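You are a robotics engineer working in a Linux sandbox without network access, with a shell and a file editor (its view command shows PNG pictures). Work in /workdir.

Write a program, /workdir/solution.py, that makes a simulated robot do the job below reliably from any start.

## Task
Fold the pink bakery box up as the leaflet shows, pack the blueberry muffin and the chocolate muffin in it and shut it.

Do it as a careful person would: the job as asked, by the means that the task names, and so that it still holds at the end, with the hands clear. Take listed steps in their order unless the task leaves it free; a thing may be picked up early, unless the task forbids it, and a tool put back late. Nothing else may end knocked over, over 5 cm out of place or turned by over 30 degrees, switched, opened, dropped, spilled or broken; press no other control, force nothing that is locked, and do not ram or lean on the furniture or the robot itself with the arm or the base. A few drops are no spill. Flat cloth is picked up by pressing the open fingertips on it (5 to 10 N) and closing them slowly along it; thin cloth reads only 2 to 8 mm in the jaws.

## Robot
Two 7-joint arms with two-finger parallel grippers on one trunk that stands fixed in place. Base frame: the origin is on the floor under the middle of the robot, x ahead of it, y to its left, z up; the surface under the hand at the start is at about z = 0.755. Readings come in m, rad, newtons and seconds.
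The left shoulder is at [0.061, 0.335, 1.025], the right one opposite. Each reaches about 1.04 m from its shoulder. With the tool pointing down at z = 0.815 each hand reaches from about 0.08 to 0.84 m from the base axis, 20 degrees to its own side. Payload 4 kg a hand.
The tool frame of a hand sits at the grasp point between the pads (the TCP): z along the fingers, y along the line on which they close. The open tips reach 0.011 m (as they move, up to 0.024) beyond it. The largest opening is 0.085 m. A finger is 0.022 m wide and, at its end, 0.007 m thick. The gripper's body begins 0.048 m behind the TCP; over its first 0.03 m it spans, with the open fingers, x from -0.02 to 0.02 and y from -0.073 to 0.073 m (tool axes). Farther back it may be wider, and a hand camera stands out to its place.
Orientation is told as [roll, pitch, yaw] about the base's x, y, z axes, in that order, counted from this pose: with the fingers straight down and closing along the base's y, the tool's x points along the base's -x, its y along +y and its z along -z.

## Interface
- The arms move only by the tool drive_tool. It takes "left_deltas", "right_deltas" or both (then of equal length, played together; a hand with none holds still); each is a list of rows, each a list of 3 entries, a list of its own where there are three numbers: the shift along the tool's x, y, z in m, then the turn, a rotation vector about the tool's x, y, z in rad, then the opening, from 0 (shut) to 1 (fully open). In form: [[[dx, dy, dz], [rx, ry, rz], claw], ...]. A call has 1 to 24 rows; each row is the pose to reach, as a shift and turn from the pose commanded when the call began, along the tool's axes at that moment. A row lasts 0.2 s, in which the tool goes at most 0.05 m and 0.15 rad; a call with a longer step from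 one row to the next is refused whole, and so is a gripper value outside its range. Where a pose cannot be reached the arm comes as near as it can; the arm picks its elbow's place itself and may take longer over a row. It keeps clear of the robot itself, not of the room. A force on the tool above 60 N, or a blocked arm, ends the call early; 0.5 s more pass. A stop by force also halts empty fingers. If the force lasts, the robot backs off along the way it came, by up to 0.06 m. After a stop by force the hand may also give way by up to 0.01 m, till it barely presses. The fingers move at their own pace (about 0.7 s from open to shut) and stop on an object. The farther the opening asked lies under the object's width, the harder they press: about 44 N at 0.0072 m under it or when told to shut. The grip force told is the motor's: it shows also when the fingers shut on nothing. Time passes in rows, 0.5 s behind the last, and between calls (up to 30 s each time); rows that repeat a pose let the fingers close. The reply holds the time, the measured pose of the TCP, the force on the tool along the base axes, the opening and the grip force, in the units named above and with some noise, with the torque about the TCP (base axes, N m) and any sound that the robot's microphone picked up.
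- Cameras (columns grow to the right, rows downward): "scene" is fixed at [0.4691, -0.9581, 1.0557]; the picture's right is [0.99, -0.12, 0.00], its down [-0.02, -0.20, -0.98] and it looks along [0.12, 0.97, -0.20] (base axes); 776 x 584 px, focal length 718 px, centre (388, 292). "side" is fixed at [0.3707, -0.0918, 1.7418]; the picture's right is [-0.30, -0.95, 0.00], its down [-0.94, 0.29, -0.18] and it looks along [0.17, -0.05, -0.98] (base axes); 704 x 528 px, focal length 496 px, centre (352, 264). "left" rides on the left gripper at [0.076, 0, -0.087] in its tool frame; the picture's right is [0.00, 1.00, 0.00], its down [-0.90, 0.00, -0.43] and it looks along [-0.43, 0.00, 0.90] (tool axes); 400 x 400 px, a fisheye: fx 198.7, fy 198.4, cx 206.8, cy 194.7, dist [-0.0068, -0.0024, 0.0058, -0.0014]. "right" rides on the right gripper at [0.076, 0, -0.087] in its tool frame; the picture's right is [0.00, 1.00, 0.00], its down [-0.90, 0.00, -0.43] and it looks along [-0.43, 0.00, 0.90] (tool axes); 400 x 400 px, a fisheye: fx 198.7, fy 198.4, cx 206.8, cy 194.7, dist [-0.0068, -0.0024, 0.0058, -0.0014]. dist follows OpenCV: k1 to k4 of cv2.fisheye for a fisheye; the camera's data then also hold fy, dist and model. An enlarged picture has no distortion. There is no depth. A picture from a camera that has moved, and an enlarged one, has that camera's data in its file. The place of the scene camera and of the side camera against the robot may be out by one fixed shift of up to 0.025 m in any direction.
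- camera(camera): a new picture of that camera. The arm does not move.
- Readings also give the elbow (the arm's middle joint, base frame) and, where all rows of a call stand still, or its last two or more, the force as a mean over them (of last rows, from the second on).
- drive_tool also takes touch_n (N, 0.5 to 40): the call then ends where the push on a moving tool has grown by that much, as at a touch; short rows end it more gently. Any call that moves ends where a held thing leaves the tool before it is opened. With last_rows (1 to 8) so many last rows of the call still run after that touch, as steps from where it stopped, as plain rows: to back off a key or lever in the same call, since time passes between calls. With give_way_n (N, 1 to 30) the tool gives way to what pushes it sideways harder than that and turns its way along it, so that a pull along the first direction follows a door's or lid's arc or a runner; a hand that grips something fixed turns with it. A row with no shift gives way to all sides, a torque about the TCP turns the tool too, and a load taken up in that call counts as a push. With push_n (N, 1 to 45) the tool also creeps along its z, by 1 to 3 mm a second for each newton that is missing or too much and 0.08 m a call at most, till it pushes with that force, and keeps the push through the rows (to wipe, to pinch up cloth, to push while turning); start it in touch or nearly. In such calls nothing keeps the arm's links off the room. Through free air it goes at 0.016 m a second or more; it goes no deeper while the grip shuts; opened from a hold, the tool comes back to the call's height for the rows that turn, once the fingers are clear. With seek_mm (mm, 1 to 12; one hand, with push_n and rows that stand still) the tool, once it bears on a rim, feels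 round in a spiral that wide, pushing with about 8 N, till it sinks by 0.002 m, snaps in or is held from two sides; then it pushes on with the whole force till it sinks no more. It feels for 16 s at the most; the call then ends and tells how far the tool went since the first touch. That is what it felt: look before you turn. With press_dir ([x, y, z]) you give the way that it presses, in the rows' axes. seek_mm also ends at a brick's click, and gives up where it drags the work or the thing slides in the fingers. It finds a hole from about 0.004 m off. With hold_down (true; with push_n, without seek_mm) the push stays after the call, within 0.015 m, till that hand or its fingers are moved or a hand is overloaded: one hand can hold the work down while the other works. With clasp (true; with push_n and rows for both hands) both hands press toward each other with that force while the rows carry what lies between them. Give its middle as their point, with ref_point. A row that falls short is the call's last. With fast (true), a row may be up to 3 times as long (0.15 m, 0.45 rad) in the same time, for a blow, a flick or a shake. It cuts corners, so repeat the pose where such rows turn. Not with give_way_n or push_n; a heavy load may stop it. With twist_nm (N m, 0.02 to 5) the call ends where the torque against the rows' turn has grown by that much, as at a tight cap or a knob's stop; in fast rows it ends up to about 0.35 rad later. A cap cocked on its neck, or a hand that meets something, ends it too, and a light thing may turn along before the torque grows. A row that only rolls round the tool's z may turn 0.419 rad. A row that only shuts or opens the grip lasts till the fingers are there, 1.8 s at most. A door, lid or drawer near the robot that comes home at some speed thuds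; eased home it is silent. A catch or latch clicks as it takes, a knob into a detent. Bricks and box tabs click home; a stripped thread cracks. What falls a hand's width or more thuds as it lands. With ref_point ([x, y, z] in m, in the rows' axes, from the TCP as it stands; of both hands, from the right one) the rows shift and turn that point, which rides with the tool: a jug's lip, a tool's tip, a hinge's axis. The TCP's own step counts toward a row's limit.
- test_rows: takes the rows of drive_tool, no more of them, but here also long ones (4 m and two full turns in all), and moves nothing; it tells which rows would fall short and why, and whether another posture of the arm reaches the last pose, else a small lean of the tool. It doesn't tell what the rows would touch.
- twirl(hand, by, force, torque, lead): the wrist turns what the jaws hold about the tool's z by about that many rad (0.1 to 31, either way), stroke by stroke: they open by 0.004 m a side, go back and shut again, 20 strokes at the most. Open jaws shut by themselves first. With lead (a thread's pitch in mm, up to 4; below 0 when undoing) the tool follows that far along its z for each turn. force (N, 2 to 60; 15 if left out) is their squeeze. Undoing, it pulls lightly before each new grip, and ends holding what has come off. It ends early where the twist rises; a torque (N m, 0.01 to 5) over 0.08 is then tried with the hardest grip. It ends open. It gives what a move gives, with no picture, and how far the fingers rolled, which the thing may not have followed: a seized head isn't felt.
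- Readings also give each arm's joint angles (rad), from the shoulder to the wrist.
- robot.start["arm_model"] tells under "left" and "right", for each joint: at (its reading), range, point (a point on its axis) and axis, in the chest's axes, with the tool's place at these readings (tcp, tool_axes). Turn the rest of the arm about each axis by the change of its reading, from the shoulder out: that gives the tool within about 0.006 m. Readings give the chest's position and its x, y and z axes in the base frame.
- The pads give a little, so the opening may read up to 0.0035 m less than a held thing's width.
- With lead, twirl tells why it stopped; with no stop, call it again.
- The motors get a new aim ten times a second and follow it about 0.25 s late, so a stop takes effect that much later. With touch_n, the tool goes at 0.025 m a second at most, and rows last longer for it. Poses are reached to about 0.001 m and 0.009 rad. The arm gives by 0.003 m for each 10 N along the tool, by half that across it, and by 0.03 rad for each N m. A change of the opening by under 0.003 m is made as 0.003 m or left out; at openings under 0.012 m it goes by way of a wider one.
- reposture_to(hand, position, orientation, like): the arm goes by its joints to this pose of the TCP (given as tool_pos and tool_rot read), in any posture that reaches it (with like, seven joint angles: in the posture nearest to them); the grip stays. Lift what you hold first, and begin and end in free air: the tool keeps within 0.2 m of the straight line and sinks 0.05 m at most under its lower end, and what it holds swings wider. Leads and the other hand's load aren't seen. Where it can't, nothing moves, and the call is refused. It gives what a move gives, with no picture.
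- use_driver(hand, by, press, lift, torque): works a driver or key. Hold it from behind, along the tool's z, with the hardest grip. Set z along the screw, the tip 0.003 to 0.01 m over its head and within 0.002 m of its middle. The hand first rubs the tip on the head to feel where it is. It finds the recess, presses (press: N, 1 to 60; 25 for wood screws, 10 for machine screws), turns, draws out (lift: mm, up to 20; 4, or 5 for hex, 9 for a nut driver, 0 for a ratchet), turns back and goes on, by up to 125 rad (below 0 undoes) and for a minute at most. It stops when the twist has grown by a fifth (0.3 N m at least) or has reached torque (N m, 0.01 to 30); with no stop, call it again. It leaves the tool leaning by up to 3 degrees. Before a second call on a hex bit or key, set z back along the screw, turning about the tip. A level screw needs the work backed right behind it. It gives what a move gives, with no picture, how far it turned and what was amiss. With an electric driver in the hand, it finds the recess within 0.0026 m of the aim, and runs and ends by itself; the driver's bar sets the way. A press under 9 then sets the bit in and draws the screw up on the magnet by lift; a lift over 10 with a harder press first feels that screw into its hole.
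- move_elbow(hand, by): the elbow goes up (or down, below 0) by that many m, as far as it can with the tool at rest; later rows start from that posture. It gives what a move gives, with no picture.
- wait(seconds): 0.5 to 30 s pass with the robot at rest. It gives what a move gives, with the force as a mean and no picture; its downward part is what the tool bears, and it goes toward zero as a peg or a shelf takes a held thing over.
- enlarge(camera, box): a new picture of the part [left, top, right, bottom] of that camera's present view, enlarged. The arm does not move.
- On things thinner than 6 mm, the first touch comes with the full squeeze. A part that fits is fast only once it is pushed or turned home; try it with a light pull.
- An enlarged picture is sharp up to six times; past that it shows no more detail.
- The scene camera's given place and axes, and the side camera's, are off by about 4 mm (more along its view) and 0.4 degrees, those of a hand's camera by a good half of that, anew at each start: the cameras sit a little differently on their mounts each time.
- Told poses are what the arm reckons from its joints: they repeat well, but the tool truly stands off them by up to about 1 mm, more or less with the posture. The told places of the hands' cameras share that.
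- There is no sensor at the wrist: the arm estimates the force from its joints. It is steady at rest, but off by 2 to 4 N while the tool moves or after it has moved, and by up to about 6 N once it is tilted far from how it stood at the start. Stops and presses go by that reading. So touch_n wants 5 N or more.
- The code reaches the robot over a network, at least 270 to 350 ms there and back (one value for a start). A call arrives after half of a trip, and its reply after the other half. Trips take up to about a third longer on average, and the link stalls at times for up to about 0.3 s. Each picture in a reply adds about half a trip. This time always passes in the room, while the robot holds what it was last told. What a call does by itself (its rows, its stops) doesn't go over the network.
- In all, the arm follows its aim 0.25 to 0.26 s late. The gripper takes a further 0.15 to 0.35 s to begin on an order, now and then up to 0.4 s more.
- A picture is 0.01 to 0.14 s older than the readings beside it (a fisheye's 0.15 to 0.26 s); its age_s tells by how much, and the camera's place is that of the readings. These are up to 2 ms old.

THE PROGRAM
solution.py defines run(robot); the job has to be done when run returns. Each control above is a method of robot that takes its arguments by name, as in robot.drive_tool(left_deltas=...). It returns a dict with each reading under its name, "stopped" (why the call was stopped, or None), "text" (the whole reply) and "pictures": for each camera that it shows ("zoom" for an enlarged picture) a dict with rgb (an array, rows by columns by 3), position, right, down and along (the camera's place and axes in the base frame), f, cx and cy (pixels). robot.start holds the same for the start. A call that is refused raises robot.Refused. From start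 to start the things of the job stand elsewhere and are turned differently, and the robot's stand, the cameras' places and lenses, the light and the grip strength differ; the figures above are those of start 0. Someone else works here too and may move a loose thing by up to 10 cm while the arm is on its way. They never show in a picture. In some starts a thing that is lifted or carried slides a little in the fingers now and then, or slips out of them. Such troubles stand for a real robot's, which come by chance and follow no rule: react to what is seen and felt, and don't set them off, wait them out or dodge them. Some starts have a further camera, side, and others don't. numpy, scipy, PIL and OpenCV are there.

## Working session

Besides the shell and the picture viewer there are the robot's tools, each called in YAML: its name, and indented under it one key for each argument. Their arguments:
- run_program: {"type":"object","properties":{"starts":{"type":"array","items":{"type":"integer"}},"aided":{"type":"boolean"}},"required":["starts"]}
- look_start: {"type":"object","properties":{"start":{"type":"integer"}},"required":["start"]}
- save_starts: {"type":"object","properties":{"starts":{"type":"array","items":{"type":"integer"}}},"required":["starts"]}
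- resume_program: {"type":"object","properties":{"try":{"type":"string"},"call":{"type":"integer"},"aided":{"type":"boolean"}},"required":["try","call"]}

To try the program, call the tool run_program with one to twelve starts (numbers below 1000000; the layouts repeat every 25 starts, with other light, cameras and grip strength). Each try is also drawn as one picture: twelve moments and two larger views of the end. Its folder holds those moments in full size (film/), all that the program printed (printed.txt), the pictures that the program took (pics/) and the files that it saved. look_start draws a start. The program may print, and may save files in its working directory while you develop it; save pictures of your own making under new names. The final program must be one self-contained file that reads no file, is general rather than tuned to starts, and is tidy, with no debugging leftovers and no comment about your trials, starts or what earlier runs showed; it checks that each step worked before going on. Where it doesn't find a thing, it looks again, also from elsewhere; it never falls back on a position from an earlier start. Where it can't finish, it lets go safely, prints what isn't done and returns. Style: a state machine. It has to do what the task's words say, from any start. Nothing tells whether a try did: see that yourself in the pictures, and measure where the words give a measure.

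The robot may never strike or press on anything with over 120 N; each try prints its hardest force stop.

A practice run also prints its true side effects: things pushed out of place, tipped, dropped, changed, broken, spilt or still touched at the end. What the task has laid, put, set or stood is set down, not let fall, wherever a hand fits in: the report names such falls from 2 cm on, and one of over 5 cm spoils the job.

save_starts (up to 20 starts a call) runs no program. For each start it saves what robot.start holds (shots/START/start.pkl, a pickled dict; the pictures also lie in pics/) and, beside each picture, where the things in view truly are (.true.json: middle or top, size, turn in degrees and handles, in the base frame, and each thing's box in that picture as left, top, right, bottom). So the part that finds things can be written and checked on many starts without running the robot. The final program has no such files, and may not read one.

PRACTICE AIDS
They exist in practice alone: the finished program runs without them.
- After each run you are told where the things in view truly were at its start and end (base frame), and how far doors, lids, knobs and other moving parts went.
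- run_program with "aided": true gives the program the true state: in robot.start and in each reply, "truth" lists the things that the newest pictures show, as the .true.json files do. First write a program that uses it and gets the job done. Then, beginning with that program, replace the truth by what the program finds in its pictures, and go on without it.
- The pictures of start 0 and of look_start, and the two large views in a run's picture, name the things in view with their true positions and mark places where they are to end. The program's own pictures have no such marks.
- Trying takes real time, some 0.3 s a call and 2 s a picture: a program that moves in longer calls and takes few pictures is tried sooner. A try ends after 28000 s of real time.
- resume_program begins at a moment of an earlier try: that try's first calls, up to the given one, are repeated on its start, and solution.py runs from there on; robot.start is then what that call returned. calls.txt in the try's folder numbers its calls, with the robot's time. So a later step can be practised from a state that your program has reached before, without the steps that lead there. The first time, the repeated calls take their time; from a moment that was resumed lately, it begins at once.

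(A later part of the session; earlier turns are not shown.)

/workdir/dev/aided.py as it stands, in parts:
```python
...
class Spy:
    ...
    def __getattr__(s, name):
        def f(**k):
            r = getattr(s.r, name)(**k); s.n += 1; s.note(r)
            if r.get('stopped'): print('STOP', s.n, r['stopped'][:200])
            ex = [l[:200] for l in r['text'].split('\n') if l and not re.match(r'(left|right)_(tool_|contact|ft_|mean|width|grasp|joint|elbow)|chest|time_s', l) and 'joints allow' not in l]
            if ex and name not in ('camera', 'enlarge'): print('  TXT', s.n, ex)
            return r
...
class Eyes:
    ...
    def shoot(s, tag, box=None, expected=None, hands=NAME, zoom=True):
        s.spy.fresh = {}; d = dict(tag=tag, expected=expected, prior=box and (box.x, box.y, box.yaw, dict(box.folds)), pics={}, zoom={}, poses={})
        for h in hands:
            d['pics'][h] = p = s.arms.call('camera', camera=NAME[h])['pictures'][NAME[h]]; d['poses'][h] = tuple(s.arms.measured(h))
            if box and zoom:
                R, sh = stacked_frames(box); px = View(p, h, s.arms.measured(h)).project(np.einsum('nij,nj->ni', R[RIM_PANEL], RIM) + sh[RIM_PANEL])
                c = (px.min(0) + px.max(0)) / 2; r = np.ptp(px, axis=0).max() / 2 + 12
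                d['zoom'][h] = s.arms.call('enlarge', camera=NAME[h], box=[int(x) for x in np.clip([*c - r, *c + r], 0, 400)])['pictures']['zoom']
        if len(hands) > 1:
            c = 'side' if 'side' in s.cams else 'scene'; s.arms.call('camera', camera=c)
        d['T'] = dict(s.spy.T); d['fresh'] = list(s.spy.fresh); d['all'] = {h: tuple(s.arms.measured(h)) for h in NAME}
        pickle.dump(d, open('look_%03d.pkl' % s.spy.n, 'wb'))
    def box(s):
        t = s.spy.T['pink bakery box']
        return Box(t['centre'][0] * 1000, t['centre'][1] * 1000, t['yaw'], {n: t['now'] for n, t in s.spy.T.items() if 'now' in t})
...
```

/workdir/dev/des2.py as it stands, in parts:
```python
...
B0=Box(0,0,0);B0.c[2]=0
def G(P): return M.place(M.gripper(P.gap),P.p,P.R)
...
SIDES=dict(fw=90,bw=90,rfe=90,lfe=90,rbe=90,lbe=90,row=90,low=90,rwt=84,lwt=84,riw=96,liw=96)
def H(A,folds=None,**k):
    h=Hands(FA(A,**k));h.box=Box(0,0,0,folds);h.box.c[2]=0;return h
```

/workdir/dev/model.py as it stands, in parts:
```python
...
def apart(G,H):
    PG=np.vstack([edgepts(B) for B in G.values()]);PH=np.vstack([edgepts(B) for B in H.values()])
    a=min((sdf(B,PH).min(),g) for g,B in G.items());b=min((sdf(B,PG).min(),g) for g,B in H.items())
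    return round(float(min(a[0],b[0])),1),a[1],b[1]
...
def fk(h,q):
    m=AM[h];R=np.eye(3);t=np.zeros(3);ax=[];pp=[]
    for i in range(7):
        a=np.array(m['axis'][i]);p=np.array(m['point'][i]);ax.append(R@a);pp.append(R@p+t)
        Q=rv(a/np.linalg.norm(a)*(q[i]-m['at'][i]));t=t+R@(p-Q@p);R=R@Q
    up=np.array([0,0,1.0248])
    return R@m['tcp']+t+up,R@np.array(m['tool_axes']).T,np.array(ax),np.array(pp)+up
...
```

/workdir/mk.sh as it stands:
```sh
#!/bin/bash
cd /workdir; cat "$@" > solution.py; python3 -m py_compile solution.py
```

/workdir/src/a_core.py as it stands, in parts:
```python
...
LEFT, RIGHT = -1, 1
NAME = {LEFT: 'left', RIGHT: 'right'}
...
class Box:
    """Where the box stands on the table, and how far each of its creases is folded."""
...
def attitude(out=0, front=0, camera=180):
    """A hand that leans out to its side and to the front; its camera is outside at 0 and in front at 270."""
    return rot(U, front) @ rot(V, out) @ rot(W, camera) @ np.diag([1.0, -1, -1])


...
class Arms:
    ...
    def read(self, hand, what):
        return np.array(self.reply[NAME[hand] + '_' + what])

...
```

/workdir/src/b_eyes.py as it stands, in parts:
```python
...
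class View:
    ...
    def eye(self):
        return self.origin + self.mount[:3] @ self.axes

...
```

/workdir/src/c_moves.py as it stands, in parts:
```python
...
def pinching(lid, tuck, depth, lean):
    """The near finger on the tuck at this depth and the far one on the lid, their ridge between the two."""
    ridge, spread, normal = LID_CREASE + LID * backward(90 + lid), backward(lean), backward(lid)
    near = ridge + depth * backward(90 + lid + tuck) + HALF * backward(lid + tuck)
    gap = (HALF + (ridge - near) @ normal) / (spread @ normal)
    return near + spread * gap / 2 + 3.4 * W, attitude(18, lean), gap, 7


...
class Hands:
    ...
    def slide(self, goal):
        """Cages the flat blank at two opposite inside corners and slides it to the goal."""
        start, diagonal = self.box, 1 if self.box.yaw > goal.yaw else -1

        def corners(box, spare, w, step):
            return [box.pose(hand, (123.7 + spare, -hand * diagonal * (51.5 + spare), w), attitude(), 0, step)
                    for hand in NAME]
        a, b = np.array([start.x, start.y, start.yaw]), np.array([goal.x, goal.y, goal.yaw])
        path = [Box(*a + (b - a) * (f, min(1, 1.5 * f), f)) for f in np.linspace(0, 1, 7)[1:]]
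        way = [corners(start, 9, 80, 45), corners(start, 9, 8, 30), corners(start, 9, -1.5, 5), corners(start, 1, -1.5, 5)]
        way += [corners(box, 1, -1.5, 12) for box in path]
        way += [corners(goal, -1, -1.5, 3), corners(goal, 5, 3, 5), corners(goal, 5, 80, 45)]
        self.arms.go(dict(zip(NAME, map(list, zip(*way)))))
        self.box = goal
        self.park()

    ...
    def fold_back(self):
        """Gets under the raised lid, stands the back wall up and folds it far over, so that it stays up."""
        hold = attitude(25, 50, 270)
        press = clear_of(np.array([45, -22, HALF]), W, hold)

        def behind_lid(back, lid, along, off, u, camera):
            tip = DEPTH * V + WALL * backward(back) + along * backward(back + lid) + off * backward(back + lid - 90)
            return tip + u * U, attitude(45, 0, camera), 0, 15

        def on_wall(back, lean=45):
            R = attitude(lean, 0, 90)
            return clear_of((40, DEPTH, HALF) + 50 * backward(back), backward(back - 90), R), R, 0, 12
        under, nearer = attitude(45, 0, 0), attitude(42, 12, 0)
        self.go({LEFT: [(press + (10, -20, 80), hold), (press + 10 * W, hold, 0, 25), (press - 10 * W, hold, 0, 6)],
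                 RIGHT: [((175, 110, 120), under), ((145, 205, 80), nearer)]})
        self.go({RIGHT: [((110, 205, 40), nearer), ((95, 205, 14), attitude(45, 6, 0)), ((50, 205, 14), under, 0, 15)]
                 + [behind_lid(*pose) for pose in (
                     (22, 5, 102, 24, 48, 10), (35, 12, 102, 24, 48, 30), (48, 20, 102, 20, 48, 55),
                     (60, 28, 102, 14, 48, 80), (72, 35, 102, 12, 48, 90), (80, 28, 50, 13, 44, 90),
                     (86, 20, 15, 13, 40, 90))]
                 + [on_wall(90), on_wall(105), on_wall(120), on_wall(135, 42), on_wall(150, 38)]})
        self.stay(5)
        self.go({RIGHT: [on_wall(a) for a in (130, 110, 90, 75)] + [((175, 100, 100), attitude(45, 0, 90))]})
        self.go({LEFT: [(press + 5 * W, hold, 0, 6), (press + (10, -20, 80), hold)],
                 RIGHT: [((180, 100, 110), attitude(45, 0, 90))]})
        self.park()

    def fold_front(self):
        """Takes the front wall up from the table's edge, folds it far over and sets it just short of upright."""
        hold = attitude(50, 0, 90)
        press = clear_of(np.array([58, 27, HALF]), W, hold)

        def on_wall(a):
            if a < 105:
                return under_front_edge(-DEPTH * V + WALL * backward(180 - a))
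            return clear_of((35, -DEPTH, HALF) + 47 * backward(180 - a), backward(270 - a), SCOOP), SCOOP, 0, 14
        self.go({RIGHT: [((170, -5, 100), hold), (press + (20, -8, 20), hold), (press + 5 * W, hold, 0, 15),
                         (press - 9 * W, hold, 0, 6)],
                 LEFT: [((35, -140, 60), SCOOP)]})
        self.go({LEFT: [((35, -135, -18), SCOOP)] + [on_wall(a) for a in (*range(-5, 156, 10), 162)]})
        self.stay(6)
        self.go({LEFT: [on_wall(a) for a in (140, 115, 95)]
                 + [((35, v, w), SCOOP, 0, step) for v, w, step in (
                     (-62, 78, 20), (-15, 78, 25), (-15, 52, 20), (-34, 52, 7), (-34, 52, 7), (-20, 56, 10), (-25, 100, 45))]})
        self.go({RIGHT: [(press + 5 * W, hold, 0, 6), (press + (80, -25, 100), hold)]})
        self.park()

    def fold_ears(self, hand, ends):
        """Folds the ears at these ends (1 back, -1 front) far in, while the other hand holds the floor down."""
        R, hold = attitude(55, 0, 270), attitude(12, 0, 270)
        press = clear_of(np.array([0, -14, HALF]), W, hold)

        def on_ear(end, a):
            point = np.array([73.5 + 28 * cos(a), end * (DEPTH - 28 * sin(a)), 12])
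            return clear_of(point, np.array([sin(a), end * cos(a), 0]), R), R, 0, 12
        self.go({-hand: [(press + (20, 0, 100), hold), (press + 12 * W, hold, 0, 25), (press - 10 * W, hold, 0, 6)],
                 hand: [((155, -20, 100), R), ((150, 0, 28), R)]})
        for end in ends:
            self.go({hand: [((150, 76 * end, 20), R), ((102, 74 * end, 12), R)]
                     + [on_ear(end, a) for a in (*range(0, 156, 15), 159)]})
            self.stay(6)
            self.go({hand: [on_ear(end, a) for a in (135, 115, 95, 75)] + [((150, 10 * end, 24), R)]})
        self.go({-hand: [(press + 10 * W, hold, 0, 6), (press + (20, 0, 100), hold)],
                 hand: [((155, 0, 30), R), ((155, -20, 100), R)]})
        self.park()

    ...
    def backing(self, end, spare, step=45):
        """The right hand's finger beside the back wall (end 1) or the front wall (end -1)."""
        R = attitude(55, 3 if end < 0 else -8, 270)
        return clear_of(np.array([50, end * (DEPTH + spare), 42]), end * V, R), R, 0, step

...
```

```bash
cd /workdir; cat > dev/swiv.py <<'E'
import sys;sys.path.insert(0,'/workdir/dev')
import model as M
for f in ('a_core','c_moves'): exec(open(f'/workdir/src/{f}.py').read())
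np.set_printoptions(precision=2,suppress=True,linewidth=200)
LIKE={LEFT:[-0.2,0.51,-0.73,1.51,0.35,1.26,2.56],RIGHT:[-0.45,0.54,-1.05,1.53,0.47,1.35,2.5]}
def ikf(h,p,R,q,n=80):
    q=np.array(q,float)
    for i in range(n):
        t,Q,ax,pp=M.fk(h,q);e=np.r_[p-t,0.3*Rotation.from_matrix(R@Q.T).as_rotvec()]
        if np.linalg.norm(e)<2e-4: break
        J=np.vstack([np.cross(ax,t-pp).T,0.3*ax.T]);dq=J.T@np.linalg.solve(J@J.T+1e-4*np.eye(6),e);q=q+dq*min(1,0.2/np.abs(dq).max())
    return q,J if i else None,pp
def family(hand,P):
    h=NAME[hand];q,J,pp=ikf(h,P.p/1000,P.R,LIKE[hand]);out=[(q,pp[3])]
    for sgn in (1,-1):
        r=q.copy();last=None
        for k in range(6):
            t,Q,ax,pp=M.fk(h,r);J=np.vstack([np.cross(ax,t-pp).T,0.3*ax.T]);n=np.linalg.svd(J)[2][-1]
            n=n*np.sign(n[0])*sgn if last is None else n*np.sign(n@last);last=n
            r,_,pp=ikf(h,P.p/1000,P.R,r+.4*n);out.insert(0 if sgn<0 else len(out),(r,pp[3]))
    for q,e in out: print(q,'elbow',np.round(e*1000))
if __name__=='__main__':
    B=Box(419,-191,-92)
    for hand,pose in ((LEFT,((155,-20,100),attitude(55,0,270))),(LEFT,((102,-74,12),attitude(55,0,270))),(RIGHT,((102,-74,12),attitude(55,0,270)))):
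        print(NAME[hand]);family(hand,B.pose(hand,*pose))
E
python dev/swiv.py; grep -n "elbow" runs/02[5-9]*/printed.txt | head
```

```text
left
[-0.53  1.53 -1.57  2.11  1.5   0.59  1.62] elbow [ 417.  552. 1046.]
[-0.52  1.36 -1.4   2.11  1.36  0.36  1.71] elbow [ 411.  543. 1118.]
[-0.5   1.25 -1.28  2.11  1.14  0.22  1.89] elbow [ 404.  529. 1164.]
[-0.48  1.19 -1.22  2.11  0.87  0.15  2.15] elbow [ 400.  518. 1187.]
[-0.47  1.16 -1.18  2.11  0.58  0.12  2.42] elbow [ 397.  511. 1200.]
[-0.46  1.13 -1.15  2.11  0.3   0.1   2.7 ] elbow [ 395.  506. 1209.]
[-0.45  1.11 -1.13  2.11  0.01  0.1   2.98] elbow [ 394.  501. 1216.]
[-0.44  1.09 -1.1   2.11 -0.27  0.1   3.26] elbow [ 392.  496. 1223.]
[-0.43  1.07 -1.07  2.11 -0.56  0.12  3.53] elbow [ 390.  490. 1231.]
[-0.41  1.04 -1.03  2.11 -0.84  0.15  3.81] elbow [ 387.  481. 1243.]
[-0.37  0.98 -0.95  2.11 -1.11  0.22  4.06] elbow [ 381.  464. 1262.]
[-0.29  0.9  -0.8   2.12 -1.32  0.36  4.23] elbow [ 370.  430. 1291.]
[-0.14  0.8  -0.57  2.12 -1.44  0.54  4.31] elbow [ 355.  380. 1320.]
left
[-0.37  1.85 -1.52  2.2  -1.05 -0.76  4.4 ] elbow [434. 488. 913.]
[-0.36  1.68 -1.36  2.2  -0.94 -0.56  4.2 ] elbow [449. 486. 985.]
[-0.33  1.55 -1.23  2.2  -0.76 -0.42  3.95] elbow [ 455.  474. 1041.]
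[-0.29  1.46 -1.14  2.21 -0.52 -0.34  3.68] elbow [ 457.  459. 1079.]
[-0.26  1.39 -1.07  2.21 -0.27 -0.3   3.39] elbow [ 456.  446. 1106.]
[-0.23  1.33 -1.    2.21 -0.01 -0.28  3.1 ] elbow [ 455.  432. 1129.]
[-0.2   1.28 -0.94  2.21  0.25 -0.29  2.81] elbow [ 452.  417. 1149.]
[-0.16  1.23 -0.86  2.21  0.51 -0.32  2.53] elbow [ 448.  399. 1172.]
[-0.09  1.16 -0.76  2.21  0.75 -0.39  2.25] elbow [ 442.  373. 1197.]
[ 0.01  1.08 -0.6   2.21  0.94 -0.51  2.  ] elbow [ 429.  334. 1226.]
[ 0.15  1.   -0.4   2.22  1.06 -0.67  1.81] elbow [ 411.  283. 1253.]
[ 0.33  0.95 -0.15  2.22  1.12 -0.86  1.67] elbow [ 386.  224. 1269.]
[ 0.53  0.94  0.11  2.23  1.15 -1.05  1.56] elbow [ 357.  163. 1272.]
right
[-1.28  2.38 -2.21  2.12  1.26  1.82  2.31] elbow [ 128. -618.  725.]
[-1.41  2.23 -1.96  2.12  1.21  1.61  2.39] elbow [ 100. -664.  772.]
[-1.48  2.05 -1.74  2.12  1.13  1.38  2.5 ] elbow [  80. -706.  836.]
[-1.51  1.86 -1.55  2.11  1.02  1.16  2.64] elbow [  73. -735.  911.]
[-1.5   1.68 -1.37  2.11  0.87  0.96  2.81] elbow [  80. -749.  987.]
[-1.46  1.52 -1.22  2.12  0.68  0.81  3.02] elbow [  97. -748. 1054.]
[-1.41  1.38 -1.07  2.12  0.45  0.71  3.26] elbow [ 119. -738. 1109.]
[-1.34  1.27 -0.94  2.12  0.21  0.66  3.51] elbow [ 143. -722. 1153.]
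[-1.27  1.18 -0.8   2.12 -0.03  0.65  3.77] elbow [ 169. -702. 1189.]
[-1.17  1.1  -0.65  2.13 -0.27  0.67  4.02] elbow [ 198. -677. 1219.]
[-1.06  1.03 -0.48  2.13 -0.49  0.74  4.25] elbow [ 231. -646. 1244.]
[-0.91  0.97 -0.27  2.14 -0.69  0.84  4.46] elbow [ 268. -608. 1263.]
[-0.74  0.94 -0.04  2.14 -0.84  0.97  4.63] elbow [ 308. -564. 1272.]
runs/027_start22/printed.txt:23:elbows [ 205.8  190.  1393.9] [ 240.1 -452.9 1385. ]
runs/027_start22/printed.txt:38:elbows [ 102.9   38.9 1326.1] [ 177.2 -566.9 1351.8]
runs/029_start22/printed.txt:11:elbows [  99.9   39.2 1326. ] [ 179.7 -577.2 1344. ]
runs/029_start22/printed.txt:44:left_elbow: [0.2269, 0.048, 1.289]
runs/029_start22/printed.txt:53:right_elbow: [0.15, -0.5589, 1.366]
runs/029_start22/printed.txt:55:chest axes: [[1.0, 0.0, 0.0], [0.0, 1.0, 0.0], [0.0, 0.0, 1.0]] ['stopped', 'text', 'time_s', 'left_tool_pos', 'left_tool_rot', 'left_contact_force', 'left_mean force', 'left_ft_torque', 'left_width', 'left_grasp_force', 'left_joint angles', 'left_elbow', 'right_tool_pos', 'right_tool_rot', 'right_contact_force', 'right_mean force', 'right_ft_torque', 'right_width', 'right_grasp_force', 'right_joint angles', 'right_elbow', 'chest position', 'chest axes', 'truth', 'pictures']
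```

```bash
cd /workdir; python - <<'E'
s=open('src/c_moves.py').read()
s=s.replace("R, hold = attitude(55, 0, 270), attitude(12, 0, 270)","R, hold = attitude(55, 0, 90), attitude(12, 0, 270)")
s=s.replace("[((150, 76 * end, 20), R), ((102, 74 * end, 12), R)]\n                     + [on_ear(end, a) for a in (*range(0, 156, 15), 159)]})","[((150, 80 * end, 20), R), ((102, 80 * end, 12), R)]\n                     + [on_ear(end, a) for a in (*range(-15, 156, 15), 159)]})")
s=s.replace("(*range(-5, 156, 10), 162)","(*range(-5, 150, 10), 156)")
s=s.replace("R = attitude(55, 3 if end < 0 else -8, 270)","R = attitude(55, 3 if end < 0 else -8, 90)")
open('src/c_moves.py','w').write(s)
E
python - <<'E' | cut -c1-200 | awk 'NR<140'
exec(open('/workdir/dev/des2.py').read())
h=H(dict(fw=84,bw=81,l=4,rfe=90,rbe=90,lfe=90,lbe=90),lim=8,hands=(RIGHT,))
import model
old=M.clear
M.clear=lambda G,A,lim:{k:v for k,v in old(G,A,lim).items() if k not in ('rfe','rbe')}
h.fold_ears(RIGHT,[-1,1])
print('backing')
for end,l in ((1,0),(1,75),(-1,75),(-1,90)):
    P=B0.pose(RIGHT,*h.backing(end,0));L=B0.pose(LEFT,*pinching(min(l,75),113 if l==0 else 102,33 if l==0 else 16,min(l,12)))
    print(old(G(P),{**SIDES,'l':l,'tf':100,'rlw':96,'llw':96},15),M.apart(G(P),G(L)))
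E
```

```text
--
--
right [102. -80.  12.] 0 {'table': (4.4, 'fol+')}
right [100. -71.  12.] 0 {'table': (4.4, 'fol+')}
right [ 97. -63.  12.] 0 {'table': (4.4, 'fol+')}
right [102. -55.  12.] 0 {'row': (4.1, 'fol+'), 'table': (4.4, 'fol+')}
right [104. -48.  12.] 0 {'row': (2.8, 'fol+'), 'rwt': (7.9, 'hull+'), 'table': (4.4, 'fol+')}
right [104. -40.  12.] 0 {'row': (2.8, 'fol+'), 'rwt': (7.9, 'hull+'), 'table': (4.4, 'fol+')}
right [101. -32.  12.] 0 {'row': (2.9, 'fol+'), 'table': (4.4, 'fol+')}
right [ 96. -24.  12.] 0 {'row': (2.8, 'fol+'), 'table': (4.4, 'fol+')}
right [ 88. -18.  12.] 0 {'row': (2.8, 'fol+'), 'table': (4.4, 'fol+')}
right [ 78. -16.  12.] 0 {'base': (7.7, 'pad+'), 'row': (2.8, 'fol+'), 'table': (4.4, 'fol+')}
right [ 74. -15.  12.] 0 {'base': (4.9, 'pad+'), 'row': (2.8, 'fol+'), 'table': (4.4, 'fol+')}
right [ 68. -14.  12.] 0 {'base': (4.7, 'pad+'), 'row': (2.8, 'fol+'), 'table': (4.4, 'fol+')}
right [ 62. -16.  12.] 0 {'base': (2.8, 'fol+'), 'row': (3.0, 'fol+'), 'table': (4.4, 'fol+')}
right [ 55. -19.  12.] 0 {'base': (3.0, 'fol+'), 'row': (5.7, 'hull+'), 'table': (4.4, 'fol+')}
right [ 52. -22.  12.] 0 {'base': (2.8, 'fol+'), 'row': (6.3, 'hull+'), 'table': (4.4, 'fol+')}
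--
right [ 62. -16.  12.] 0 {'base': (2.8, 'fol+'), 'row': (3.0, 'fol+'), 'table': (4.4, 'fol+')}
right [ 70. -14.  12.] 0 {'base': (4.7, 'pad+'), 'row': (2.9, 'fol+'), 'table': (4.4, 'fol+')}
right [ 77. -15.  12.] 0 {'base': (6.6, 'pad+'), 'row': (3.0, 'fol+'), 'table': (4.4, 'fol+')}
right [ 88. -18.  12.] 0 {'row': (2.8, 'fol+'), 'table': (4.4, 'fol+')}
--
right [102.  80.  12.] 0 {'table': (4.4, 'fol+')}
right [100.  71.  12.] 0 {'table': (4.4, 'fol+')}
right [97. 63. 12.] 0 {'rlw': (6.2, 'cpl-'), 'table': (4.4, 'fol+')}
right [102.  55.  12.] 0 {'row': (4.1, 'fol+'), 'table': (4.4, 'fol+')}
right [104.  48.  12.] 0 {'row': (2.8, 'fol+'), 'rwt': (7.9, 'hull+'), 'table': (4.4, 'fol+')}
right [104.  40.  12.] 0 {'row': (2.8, 'fol+'), 'rwt': (7.9, 'hull+'), 'table': (4.4, 'fol+')}
right [101.  32.  12.] 0 {'row': (2.9, 'fol+'), 'table': (4.4, 'fol+')}
right [96. 24. 12.] 0 {'row': (2.8, 'fol+'), 'table': (4.4, 'fol+')}
right [88. 18. 12.] 0 {'row': (2.8, 'fol+'), 'table': (4.4, 'fol+')}
right [78. 16. 12.] 0 {'base': (7.7, 'pad+'), 'row': (2.8, 'fol+'), 'table': (4.4, 'fol+')}
right [74. 15. 12.] 0 {'base': (4.9, 'pad+'), 'row': (2.8, 'fol+'), 'table': (4.4, 'fol+')}
right [68. 14. 12.] 0 {'base': (4.7, 'pad+'), 'row': (2.8, 'fol+'), 'table': (4.4, 'fol+')}
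right [62. 16. 12.] 0 {'base': (2.8, 'fol+'), 'row': (3.0, 'fol+'), 'table': (4.4, 'fol+')}
right [55. 19. 12.] 0 {'base': (3.0, 'fol+'), 'row': (5.7, 'hull+'), 'table': (4.4, 'fol+')}
right [52. 22. 12.] 0 {'base': (2.8, 'fol+'), 'row': (6.3, 'hull+'), 'table': (4.4, 'fol+')}
--
right [62. 16. 12.] 0 {'base': (2.8, 'fol+'), 'row': (3.0, 'fol+'), 'table': (4.4, 'fol+')}
right [70. 14. 12.] 0 {'base': (4.7, 'pad+'), 'row': (2.9, 'fol+'), 'table': (4.4, 'fol+')}
right [77. 15. 12.] 0 {'base': (6.6, 'pad+'), 'row': (3.0, 'fol+'), 'table': (4.4, 'fol+')}
right [88. 18. 12.] 0 {'row': (2.8, 'fol+'), 'table': (4.4, 'fol+')}
--
--
backing
{'bw': (0.1, 'pad+'), 'l': (3.5, 'pad-'), 'rbe': (1.9, 'pad+'), 'rlw': (3.7, 'pad-'), 'row': (1.1, 'pad+'), 'rwt': (5.4, 'pad-'), 'riw': (4.5, 'pad+')} (71.1, 'cpl-', 'pad-')
{'bw': (0.1, 'pad+'), 'l': (3.5, 'pad-'), 'rbe': (1.9, 'pad+'), 'rlw': (5.5, 'pad-'), 'row': (1.1, 'pad+'), 'rwt': (5.4, 'pad-'), 'riw': (4.5, 'pad+')} (65.8, 'fol-', 'pad-')
{'fw': (0.0, 'pad+'), 'l': (6.6, 'fol2-'), 'tf': (1.2, 'pad+'), 'rfe': (0.7, 'pad+'), 'rlw': (9.0, 'spr-'), 'row': (-0.2, 'pad+'), 'rwt': (3.3, 'pad-'), 'riw': (3.5, 'pad+')} (40.6, 'fol-', 'pad+')
{'fw': (0.0, 'pad+'), 'l': (3.7, 'pad-'), 'tf': (3.9, 'pad-'), 'rfe': (0.7, 'pad+'), 'rlw': (8.2, 'pad-'), 'row': (-0.2, 'pad+'), 'rwt': (3.3, 'pad-'), 'riw': (3.5, 'pad+')} (40.6, 'fol-', 'pad+')
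```

```bash
cd /workdir; python - <<'E'
s=open('src/c_moves.py').read()
s=s.replace("R = attitude(55, 3 if end < 0 else -8, 90)","R = attitude(55, 12 if end < 0 else -8, 90)")
s=s.replace("""        a, b = np.array([start.x, start.y, start.yaw]), np.array([goal.x, goal.y, goal.yaw])
        path = [Box(*a + (b - a) * (f, min(1, 1.5 * f), f)) for f in np.linspace(0, 1, 7)[1:]]
""","""        a, b = np.array([start.x, start.y, start.yaw]), np.array([goal.x, goal.y, goal.yaw + 5 * diagonal])
        path = [Box(*a + (b - a) * (f, min(1, 1.5 * f), f)) for f in np.linspace(0, 1, 7)[1:]] + [goal]
""")
s=s.replace("corners(goal, -1, -1.5, 3), corners(goal, 5, 3, 5)","corners(goal, 0, -1.5, 3), corners(goal, 5, 3, 5)")
s=s.replace("((50, 205, 14), under, 0, 15)","((50, 202, 14), under, 0, 15)")
open('src/c_moves.py','w').write(s)
s=open('dev/aided.py').read()
s=s.replace("            if r.get('stopped')","            if 'left_joint angles' in r and name == 'drive_tool': open('joints.txt', 'a').write(f\"{s.n} {r['left_joint angles']} {r['right_joint angles']} {r['left_elbow']} {r['right_elbow']} {r['left_contact_force']} {r['right_contact_force']}\\n\")\n            if r.get('stopped')")
s=s.replace("if box and zoom:","if box and zoom and box.folds['left outer'] > 45:")
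open('dev/aided.py','w').write(s)
E
./mk.sh src/a_core.py src/b_eyes.py src/c_moves.py src/d_job.py dev/aided.py
```

```text
(no output)
```

run_program:
  starts: [22,7,0,4]
  aided: true

```text
start 22: the program ran to its end; ended at 21 s after 15 calls; force stops 0; side effects: none; picture: runs/040_start22/film.png
truly, at the start (base frame, m): pink bakery box middle [0.506, -0.135, 0.756], turned -91.0 degrees; blueberry muffin middle [0.478, 0.162, 0.787], turned 84.0 degrees; pink bakery box inside top [0.51, -0.135, 0.757], turned -91.0 degrees; chocolate muffin middle [0.577, 0.152, 0.787], turned 124.0 degrees; muffin board middle [0.528, 0.157, 0.761], turned -96.0 degrees; pink bakery box right outer wall middle [0.505, -0.242, 0.756], turned to -0.0 degrees (shut 90.0, open 0.0); pink bakery box right wall top middle [0.504, -0.275, 0.756], turned to -0.0 degrees (shut 90.0, open 0.0); pink bakery box right front ear middle [0.432, -0.226, 0.756], turned to -0.0 degrees (shut 90.0, open 0.0); pink bakery box right inner wall middle [0.504, -0.308, 0.756], turned to -0.0 degrees (shut 90.0, open 0.0); pink bakery box right back ear middle [0.577, -0.228, 0.756], turned to 0.0 degrees (shut 90.0, open 0.0); pink bakery box front wall middle [0.432, -0.134, 0.756], turned to 0.0 degrees (shut 90.0, open 0.0); pink bakery box left inner wall middle [0.508, 0.038, 0.756], turned to -0.0 degrees (shut 90.0, open 0.0); pink bakery box back wall middle [0.58, -0.136, 0.756], turned to -0.0 degrees (shut 90.0, open 0.0); pink bakery box right lid wing middle [0.653, -0.227, 0.756], turned to 0.0 degrees (shut 90.0, open 0.0); pink bakery box left wall top middle [0.507, 0.005, 0.756], turned to -0.0 degrees (shut 90.0, open 0.0); pink bakery box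 lid middle [0.654, -0.137, 0.756], turned to -0.0 degrees (shut 90.0, open 0.0)
truly, at the end (base frame, m): pink bakery box middle [0.427, -0.187, 0.756], turned -87.0 degrees; blueberry muffin middle [0.478, 0.162, 0.787], turned 84.0 degrees; pink bakery box inside top [0.431, -0.187, 0.757], turned -87.0 degrees; chocolate muffin middle [0.577, 0.152, 0.787], turned 124.0 degrees; pink bakery box left inner wall middle [0.418, -0.015, 0.756], turned to 0.0 degrees (shut 90.0, open 0.0); pink bakery box right inner wall middle [0.435, -0.36, 0.756], turned to 0.0 degrees (shut 90.0, open 0.0); pink bakery box left wall top middle [0.42, -0.047, 0.756], turned to 0.0 degrees (shut 90.0, open 0.0); pink bakery box right wall top middle [0.434, -0.327, 0.756], turned to 0.0 degrees (shut 90.0, open 0.0); pink bakery box left outer wall middle [0.421, -0.08, 0.756], turned to -0.0 degrees (shut 90.0, open 0.0); pink bakery box right outer wall middle [0.432, -0.294, 0.756], turned to -0.0 degrees (shut 90.0, open 0.0); pink bakery box right front ear middle [0.359, -0.283, 0.756], turned to 0.0 degrees (shut 90.0, open 0.0); pink bakery box left front ear middle [0.35, -0.099, 0.756], turned to 0.0 degrees (shut 90.0, open 0.0); pink bakery box left back ear middle [0.495, -0.092, 0.756], turned to 0.0 degrees (shut 90.0, open 0.0); pink bakery box right back ear middle [0.504, -0.276, 0.756], turned to 0.0 degrees (shut 90.0, open 0.0); pink bakery box front wall middle [0.353, -0.191, 0.756], turned to 0.0 degrees (shut 90.0, open 0.0); pink bakery box left lid wing middle [0.57, -0.09, 0.756], turned to 0.0 degrees (shut 90.0, open 0.0)
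truly, parts that move: pink bakery box right outer wall turns from 90 (shut) to 0 (open) degrees: -0 at the start, -0 to -0 on the way, -0 at the end; pink bakery box right wall top turns from 90 (shut) to 0 (open) degrees: -0 at the start, -0 to -0 on the way, 0 at the end; pink bakery box right front ear turns from 90 (shut) to 0 (open) degrees: -0 at the start, -0 to -0 on the way, 0 at the end; pink bakery box right inner wall turns from 90 (shut) to 0 (open) degrees: -0 at the start, -0 to -0 on the way, 0 at the end; pink bakery box right back ear turns from 90 (shut) to 0 (open) degrees: 0 at the start, 0 to 0 on the way, 0 at the end; pink bakery box front wall turns from 90 (shut) to 0 (open) degrees: 0 at the start, 0 to 0 on the way, 0 at the end; pink bakery box left inner wall turns from 90 (shut) to 0 (open) degrees: -0 at the start, -0 to -0 on the way, 0 at the end; pink bakery box back wall turns from 90 (shut) to 0 (open) degrees: -0 at the start, -0 to -0 on the way, -0 at the end
    {'blue': [478, 162, 767, 0], 'choc': [577, 152, 767, 0]}
[9] t=8 survey (506.0, -135.0, -91.0) [0. 0.] 
[15] t=20 place (427.0, -187.0, -87.0) [-2.8 15.4] 
not done: ('place',)

start 7: the program ran to its end; ended at 344 s after 130 calls; force stops 0; side effects: none; picture: runs/040_start7/film.png
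truly, at the start (base frame, m): pink bakery box middle [0.645, -0.171, 0.756], turned -67.0 degrees; blueberry muffin middle [0.643, 0.113, 0.787], turned 103.0 degrees; pink bakery box inside top [0.649, -0.169, 0.757], turned -67.0 degrees; chocolate muffin middle [0.74, 0.135, 0.787], turned 143.0 degrees; muffin board middle [0.692, 0.124, 0.761], turned -77.0 degrees; pink bakery box left inner wall middle [0.578, -0.011, 0.756], turned to -0.0 degrees (shut 90.0, open 0.0); pink bakery box left wall top middle [0.591, -0.041, 0.756], turned to -0.0 degrees (shut 90.0, open 0.0); pink bakery box left outer wall middle [0.604, -0.072, 0.756], turned to -0.0 degrees (shut 90.0, open 0.0); pink bakery box front wall middle [0.577, -0.199, 0.756], turned to 0.0 degrees (shut 90.0, open 0.0); pink bakery box left front ear middle [0.543, -0.114, 0.756], turned to -0.0 degrees (shut 90.0, open 0.0); pink bakery box left back ear middle [0.677, -0.058, 0.756], turned to 0.0 degrees (shut 90.0, open 0.0); pink bakery box right front ear middle [0.614, -0.284, 0.756], turned to -0.0 degrees (shut 90.0, open 0.0); pink bakery box left lid wing middle [0.747, -0.031, 0.756], turned to 0.0 degrees (shut 90.0, open 0.0); pink bakery box right outer wall middle [0.686, -0.27, 0.756], turned to -0.0 degrees (shut 90.0, open 0.0)
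truly, at the end (base frame, m): pink bakery box middle [0.571, -0.207, 0.756], turned -94.0 degrees; blueberry muffin middle [0.617, 0.026, 0.775], turned 60.0 degrees; pink bakery box inside top [0.575, -0.207, 0.757], turned -94.0 degrees; chocolate muffin middle [0.74, 0.135, 0.787], turned 143.0 degrees; pink bakery box left wall top middle [0.576, -0.134, 0.818], turned to 88.9 degrees (shut 90.0, open 0.0); pink bakery box right wall top middle [0.566, -0.281, 0.818], turned to 81.0 degrees (shut 90.0, open 0.0); pink bakery box left outer wall middle [0.576, -0.131, 0.787], turned to 89.5 degrees (shut 90.0, open 0.0); pink bakery box right outer wall middle [0.566, -0.283, 0.787], turned to 89.6 degrees (shut 90.0, open 0.0); pink bakery box left front ear middle [0.55, -0.132, 0.786], turned to 89.3 degrees (shut 90.0, open 0.0); pink bakery box right front ear middle [0.541, -0.279, 0.786], turned to 89.3 degrees (shut 90.0, open 0.0); pink bakery box right inner wall middle [0.566, -0.278, 0.789], turned to 98.2 degrees (shut 90.0, open 0.0); pink bakery box left inner wall middle [0.576, -0.136, 0.788], turned to 90.4 degrees (shut 90.0, open 0.0); pink bakery box left lid wing middle [0.673, -0.124, 0.846], turned to 0.0 degrees (shut 90.0, open 0.0); pink bakery box right lid wing middle [0.662, -0.304, 0.845], turned to -1.4 degrees (shut 90.0, open 0.0); pink bakery box left back ear middle [0.618, -0.136, 0.791], turned to 89.1 degrees (shut 90.0, open 0.0); pink bakery box right back ear middle [0.608, -0.284, 0.791], turned to 89.1 degrees (shut 90.0, open 0.0)
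truly, parts that move: pink bakery box left inner wall turns from 90 (shut) to 0 (open) degrees: -0 at the start, -0 to 107.5 on the way, 90.4 at the end; pink bakery box left wall top turns from 90 (shut) to 0 (open) degrees: -0 at the start, -0 to 90.2 on the way, 88.9 at the end; pink bakery box left outer wall turns from 90 (shut) to 0 (open) degrees: -0 at the start, -0 to 90.4 on the way, 89.5 at the end; pink bakery box front wall turns from 90 (shut) to 0 (open) degrees: 0 at the start, 0 to 147 on the way, 88.5 at the end; pink bakery box left front ear turns from 90 (shut) to 0 (open) degrees: -0 at the start, -21.1 to 154.8 on the way, 89.3 at the end; pink bakery box left back ear turns from 90 (shut) to 0 (open) degrees: 0 at the start, -10.1 to 150.5 on the way, 89.1 at the end; pink bakery box right front ear turns from 90 (shut) to 0 (open) degrees: -0 at the start, -21.1 to 158 on the way, 89.3 at the end; pink bakery box left lid wing turns from 90 (shut) to 0 (open) degrees: 0 at the start, 0 to 0 on the way, 0 at the end
    {'blue': [643, 113, 767, 0], 'choc': [740, 135, 767, 0]}
[9] t=9 survey (645.0, -171.0, -67.0) [0. 0.] 
[15] t=22 place (566.0, -211.0, -89.0) [-0.1  4.7] 
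[24] t=45 lift_lid (573.0, -210.0, -90.0) [-0.9  7. ] ba=31
[35] t=83 fold_back (566.0, -210.0, -90.0) [-0. -7.] ba=81
[44] t=113 fold_front (573.0, -208.0, -95.0) [-2.  7.] fr=72 lfe=-8 rfe=-8
[56] t=155 fold_ears -1 (573.0, -208.0, -95.0) [0. 0.] fr=79 ba=71 lfe=90 lbe=88
[68] t=199 fold_ears 1 (574.0, -208.0, -94.0) [-0.1  1. ] fr=77 ba=77 rfe=92 rbe=87
thickness 6.5
[84] t=242 fold_side 1 (574.0, -208.0, -94.0) [0. 0.] fr=90 rfe=89 rbe=89 ro=90 rt=80 ri=99
thickness 6.5
[102] t=285 fold_side -1 (573.0, -207.0, -94.0) [-0.9 -1.1] lo=90 lt=80 li=100
STOP 103 stopped in row 19 (left hand): the held thing left the tool; the commanded pose is now the measured one
  TXT 103 ['heard: click', 'stopped in row 19 (left hand): the held thing left the tool; the commanded pose is now the measured one']
[115] t=311 lean_back (571.0, -207.0, -94.0) [ 0.1 -2. ] fr=88 ba=60 li=-1 lt=89 li=90 rw=-1
STOP 120 stopped in row 3 (left hand): the held thing left the tool; the commanded pose is now the measured one
  TXT 120 ['stopped in row 3 (left hand): the held thing left the tool; the commanded pose is now the measured one']
[130] t=340 pack blueberry muffin (571.0, -207.0, -94.0) [0. 0.] 
    {'blue': [617, 26, 755, 0]}
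not done: ('pack', 'blueberry muffin')

start 0: the program ran to its end; ended at 434 s after 164 calls; force stops 0; side effects: none; picture: runs/040_start0/film.png
truly, at the start (base frame, m): pink bakery box middle [0.513, -0.275, 0.756], turned -46.0 degrees; blueberry muffin middle [0.497, 0.079, 0.787], turned 63.0 degrees; pink bakery box inside top [0.516, -0.272, 0.757], turned -46.0 degrees; chocolate muffin middle [0.586, 0.033, 0.787], turned 103.0 degrees; pink bakery box front wall middle [0.459, -0.326, 0.756], turned to 0.0 degrees (shut 90.0, open 0.0); pink bakery box right front ear middle [0.524, -0.392, 0.756], turned to -0.0 degrees (shut 90.0, open 0.0); pink bakery box right outer wall middle [0.587, -0.352, 0.756], turned to -0.0 degrees (shut 90.0, open 0.0); pink bakery box left front ear middle [0.397, -0.259, 0.756], turned to -0.0 degrees (shut 90.0, open 0.0); pink bakery box right wall top middle [0.61, -0.376, 0.756], turned to -0.0 degrees (shut 90.0, open 0.0); pink bakery box right inner wall middle [0.633, -0.4, 0.756], turned to -0.0 degrees (shut 90.0, open 0.0); pink bakery box left outer wall middle [0.439, -0.198, 0.756], turned to -0.0 degrees (shut 90.0, open 0.0); pink bakery box back wall middle [0.567, -0.223, 0.756], turned to -0.0 degrees (shut 90.0, open 0.0); pink bakery box right back ear middle [0.629, -0.291, 0.756], turned to 0.0 degrees (shut 90.0, open 0.0); muffin board middle [0.542, 0.056, 0.761], turned -117.0 degrees; pink bakery box left wall top middle [0.416, -0.174, 0.756], turned to -0.0 degrees (shut 90.0, open 0.0); pink bakery box left back ear middle [0.501, -0.158, 0.756], turned to 0.0 degrees (shut 90.0, open 0.0)
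truly, at the end (base frame, m): pink bakery box middle [0.472, -0.289, 0.756], turned -94.0 degrees; blueberry muffin middle [0.489, -0.27, 0.777], turned 6.0 degrees; pink bakery box inside top [0.476, -0.289, 0.757], turned -94.0 degrees; chocolate muffin middle [0.484, -0.322, 0.777], turned 35.0 degrees; pink bakery box left lid wing middle [0.498, -0.225, 0.86], turned to 94.5 degrees (shut 90.0, open 0.0); pink bakery box right lid wing middle [0.489, -0.355, 0.86], turned to 95.9 degrees (shut 90.0, open 0.0); pink bakery box left wall top middle [0.477, -0.214, 0.819], turned to 71.1 degrees (shut 90.0, open 0.0); pink bakery box right wall top middle [0.466, -0.363, 0.818], turned to 82.6 degrees (shut 90.0, open 0.0); pink bakery box left outer wall middle [0.477, -0.212, 0.787], turned to 88.2 degrees (shut 90.0, open 0.0); pink bakery box left front ear middle [0.451, -0.214, 0.786], turned to 89.4 degrees (shut 90.0, open 0.0); pink bakery box right outer wall middle [0.466, -0.365, 0.787], turned to 89.6 degrees (shut 90.0, open 0.0); pink bakery box right front ear middle [0.441, -0.361, 0.786], turned to 89.3 degrees (shut 90.0, open 0.0); pink bakery box right inner wall middle [0.467, -0.36, 0.788], turned to 96.7 degrees (shut 90.0, open 0.0); pink bakery box left inner wall middle [0.476, -0.231, 0.794], turned to 80.1 degrees (shut 90.0, open 0.0); pink bakery box tuck flap middle [0.492, -0.29, 0.915], turned to 63.2 degrees (shut 90.0, open 0.0); pink bakery box lid middle [0.516, -0.292, 0.86], turned to -0.3 degrees (shut 90.0, open 0.0)
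truly, parts that move: pink bakery box front wall turns from 90 (shut) to 0 (open) degrees: 0 at the start, 0 to 149.5 on the way, 87.8 at the end; pink bakery box right front ear turns from 90 (shut) to 0 (open) degrees: -0 at the start, -27.7 to 158.9 on the way, 89.3 at the end; pink bakery box right outer wall turns from 90 (shut) to 0 (open) degrees: -0 at the start, -0 to 90.4 on the way, 89.6 at the end; pink bakery box left front ear turns from 90 (shut) to 0 (open) degrees: -0 at the start, -27.7 to 153.8 on the way, 89.4 at the end; pink bakery box right wall top turns from 90 (shut) to 0 (open) degrees: -0 at the start, -0 to 82.6 on the way, 82.6 at the end; pink bakery box right inner wall turns from 90 (shut) to 0 (open) degrees: -0 at the start, -0 to 106 on the way, 96.7 at the end; pink bakery box left outer wall turns from 90 (shut) to 0 (open) degrees: -0 at the start, -0 to 90.4 on the way, 88.2 at the end; pink bakery box back wall turns from 90 (shut) to 0 (open) degrees: -0 at the start, -0 to 141.5 on the way, 89.6 at the end
    {'blue': [497, 79, 767, 0], 'choc': [586, 33, 767, 0]}
[9] t=23 survey (513.0, -275.0, -46.0) [0. 0.] 
[15] t=36 place (467.0, -292.0, -89.0) [0.1 4.2] 
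[24] t=61 lift_lid (473.0, -292.0, -89.0) [0.1 6. ] ba=31
[35] t=98 fold_back (465.0, -293.0, -91.0) [ 0.9 -8. ] ba=80
[44] t=126 fold_front (469.0, -292.0, -94.0) [-1.1  4. ] fr=77 lfe=-12 rfe=-12
[56] t=166 fold_ears -1 (469.0, -291.0, -94.0) [-1.  -0.1] fr=82 ba=73 lfe=90 lbe=90
[68] t=207 fold_ears 1 (470.0, -292.0, -93.0) [0.9 1.1] fr=79 ba=76 rfe=94 rbe=88
thickness 6.3
[84] t=249 fold_side 1 (469.0, -291.0, -93.0) [-0.9 -1.1] fr=90 rfe=89 rbe=89 ro=90 rt=82 ri=98
thickness 6.3
[102] t=293 fold_side -1 (468.0, -290.0, -93.0) [-0.9 -1.1] lo=90 lt=73 li=106
[116] t=318 pack chocolate muffin (470.0, -290.0, -93.0) [-0.1  2. ] ba=65
    {'choc': [28, 14, 2, 0]}
[130] t=342 pack blueberry muffin (471.0, -290.0, -93.0) [-0.1  1. ] 
    {'blue': [-30, 15, 2, 0]}
[151] t=399 fold_far_flaps (472.0, -290.0, -93.0) [-0.1  1. ] ba=88 li=1 tu=64 lw=95
[164] t=431 fold_near_wing (472.0, -289.0, -94.0) [-1.  -0.1] ba=90 li=-0 lt=71 li=80 rw=96
    {'blue': [-20, 16, 2, 0], 'choc': [32, 14, 2, 0]}
not done: ('fold_side', -1)

start 4: the program ran to its end; ended at 471 s after 177 calls; force stops 0; side effects: none; picture: runs/040_start4/film.png
truly, at the start (base frame, m): pink bakery box middle [0.472, -0.221, 0.756], turned -149.0 degrees; blueberry muffin middle [0.47, 0.112, 0.787], turned 81.0 degrees; pink bakery box inside top [0.474, -0.224, 0.757], turned -149.0 degrees; chocolate muffin middle [0.569, 0.097, 0.787], turned 121.0 degrees; muffin board middle [0.52, 0.104, 0.761], turned -99.0 degrees; pink bakery box right lid wing middle [0.469, -0.394, 0.756], turned to 0.0 degrees (shut 90.0, open 0.0); pink bakery box lid middle [0.547, -0.348, 0.756], turned to -0.0 degrees (shut 90.0, open 0.0); pink bakery box tuck flap middle [0.582, -0.409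, 0.756], turned to -0.0 degrees (shut 90.0, open 0.0); pink bakery box right back ear middle [0.429, -0.33, 0.756], turned to 0.0 degrees (shut 90.0, open 0.0); pink bakery box back wall middle [0.51, -0.285, 0.756], turned to -0.0 degrees (shut 90.0, open 0.0); pink bakery box left lid wing middle [0.624, -0.302, 0.756], turned to 0.0 degrees (shut 90.0, open 0.0); pink bakery box right outer wall middle [0.379, -0.275, 0.756], turned to -0.0 degrees (shut 90.0, open 0.0); pink bakery box left back ear middle [0.588, -0.237, 0.756], turned to 0.0 degrees (shut 90.0, open 0.0); pink bakery box right wall top middle [0.351, -0.292, 0.756], turned to -0.0 degrees (shut 90.0, open 0.0); pink bakery box right inner wall middle [0.323, -0.309, 0.756], turned to -0.0 degrees (shut 90.0, open 0.0); pink bakery box left outer wall middle [0.564, -0.167, 0.756], turned to -0.0 degrees (shut 90.0, open 0.0)
truly, at the end (base frame, m): pink bakery box middle [0.425, -0.233, 0.756], turned -94.0 degrees; pink bakery box left wall top middle [0.43, -0.16, 0.818], turned to 84.8 degrees (shut 90.0, open 0.0); pink bakery box right wall top middle [0.419, -0.307, 0.818], turned to 80.5 degrees (shut 90.0, open 0.0); pink bakery box left front ear middle [0.403, -0.158, 0.786], turned to 89.3 degrees (shut 90.0, open 0.0); pink bakery box left outer wall middle [0.43, -0.157, 0.787], turned to 89.6 degrees (shut 90.0, open 0.0); pink bakery box right front ear middle [0.393, -0.305, 0.786], turned to 89.3 degrees (shut 90.0, open 0.0); pink bakery box right outer wall middle [0.419, -0.309, 0.787], turned to 89.6 degrees (shut 90.0, open 0.0); pink bakery box left inner wall middle [0.429, -0.162, 0.788], turned to 94.5 degrees (shut 90.0, open 0.0); pink bakery box right inner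 wall middle [0.42, -0.304, 0.789], turned to 98.7 degrees (shut 90.0, open 0.0); pink bakery box left lid wing middle [0.43, -0.169, 0.793], turned to 97.1 degrees (shut 90.0, open 0.0); pink bakery box right lid wing middle [0.421, -0.298, 0.793], turned to 96.0 degrees (shut 90.0, open 0.0); pink bakery box lid middle [0.424, -0.233, 0.816], turned to 91.6 degrees (shut 90.0, open 0.0); pink bakery box front wall middle [0.379, -0.23, 0.786], turned to 86.0 degrees (shut 90.0, open 0.0); pink bakery box tuck flap middle [0.383, -0.23, 0.786], turned to 88.0 degrees (shut 90.0, open 0.0); muffin board middle [0.52, 0.104, 0.761], turned -99.0 degrees; pink bakery box back wall middle [0.467, -0.236, 0.787], turned to 91.2 degrees (shut 90.0, open 0.0)
truly, parts that move: pink bakery box right lid wing turns from 90 (shut) to 0 (open) degrees: 0 at the start, -1 to 162.7 on the way, 96 at the end; pink bakery box lid turns from 90 (shut) to 0 (open) degrees: -0 at the start, -0.9 to 91.6 on the way, 91.6 at the end; pink bakery box tuck flap turns from 90 (shut) to 0 (open) degrees: -0 at the start, -0 to 111.3 on the way, 88 at the end; pink bakery box right back ear turns from 90 (shut) to 0 (open) degrees: 0 at the start, -10.7 to 150.5 on the way, 89.4 at the end; pink bakery box back wall turns from 90 (shut) to 0 (open) degrees: -0 at the start, -0 to 143.3 on the way, 91.2 at the end; pink bakery box left lid wing turns from 90 (shut) to 0 (open) degrees: 0 at the start, 0 to 164.7 on the way, 97.1 at the end; pink bakery box right outer wall turns from 90 (shut) to 0 (open) degrees: -0 at the start, -0 to 90.4 on the way, 89.6 at the end; pink bakery box left back ear turns from 90 (shut) to 0 (open) degrees: 0 at the start, -10.7 to 153.3 on the way, 89.4 at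 the end
    {'blue': [470, 112, 767, 0], 'choc': [569, 97, 767, 0]}
[9] t=22 survey (472.0, -221.0, -149.0) [0. 0.] 
[15] t=37 place (417.0, -233.0, -91.0) [0.  3.5] 
[24] t=64 lift_lid (423.0, -233.0, -91.0) [-0.1  6. ] ba=31
[35] t=100 fold_back (416.0, -234.0, -92.0) [ 1.1 -7. ] ba=82
[44] t=133 fold_front (419.0, -232.0, -94.0) [-2.1  2.9] fr=79 lfe=-14 rfe=-14
[56] t=174 fold_ears -1 (419.0, -232.0, -94.0) [0. 0.] fr=81 ba=76 lfe=91 lbe=90
[68] t=215 fold_ears 1 (419.0, -233.0, -94.0) [1.  0.1] rfe=93 rbe=88
thickness 6.4
[84] t=262 fold_side 1 (418.0, -233.0, -94.0) [ 0.1 -1. ] fr=90 rfe=89 rbe=89 ro=90 rt=80 ri=100
thickness 6.4
[102] t=304 fold_side -1 (417.0, -233.0, -94.0) [ 0.1 -1. ] lo=90 lt=82 li=97
[116] t=328 pack blueberry muffin (417.0, -233.0, -94.0) [0. 0.] fr=88 ba=63
    {'blue': [28, 15, 2, 0]}
[130] t=352 pack chocolate muffin (418.0, -233.0, -94.0) [-0.1  1. ] 
    {'choc': [-30, 14, 2, 0]}
[151] t=408 fold_far_flaps (419.0, -233.0, -94.0) [-0.1  1. ] ba=87 tu=63 lw=97
[164] t=439 fold_near_wing (419.0, -233.0, -94.0) [0. 0.] rw=96
[177] t=468 shut (425.0, -233.0, -94.0) [-0.4  6. ] fr=86 ba=91 li=92 tu=88
    {'blue': [28, 13, 2, 0], 'choc': [-30, 14, 2, 0]}
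done None
```

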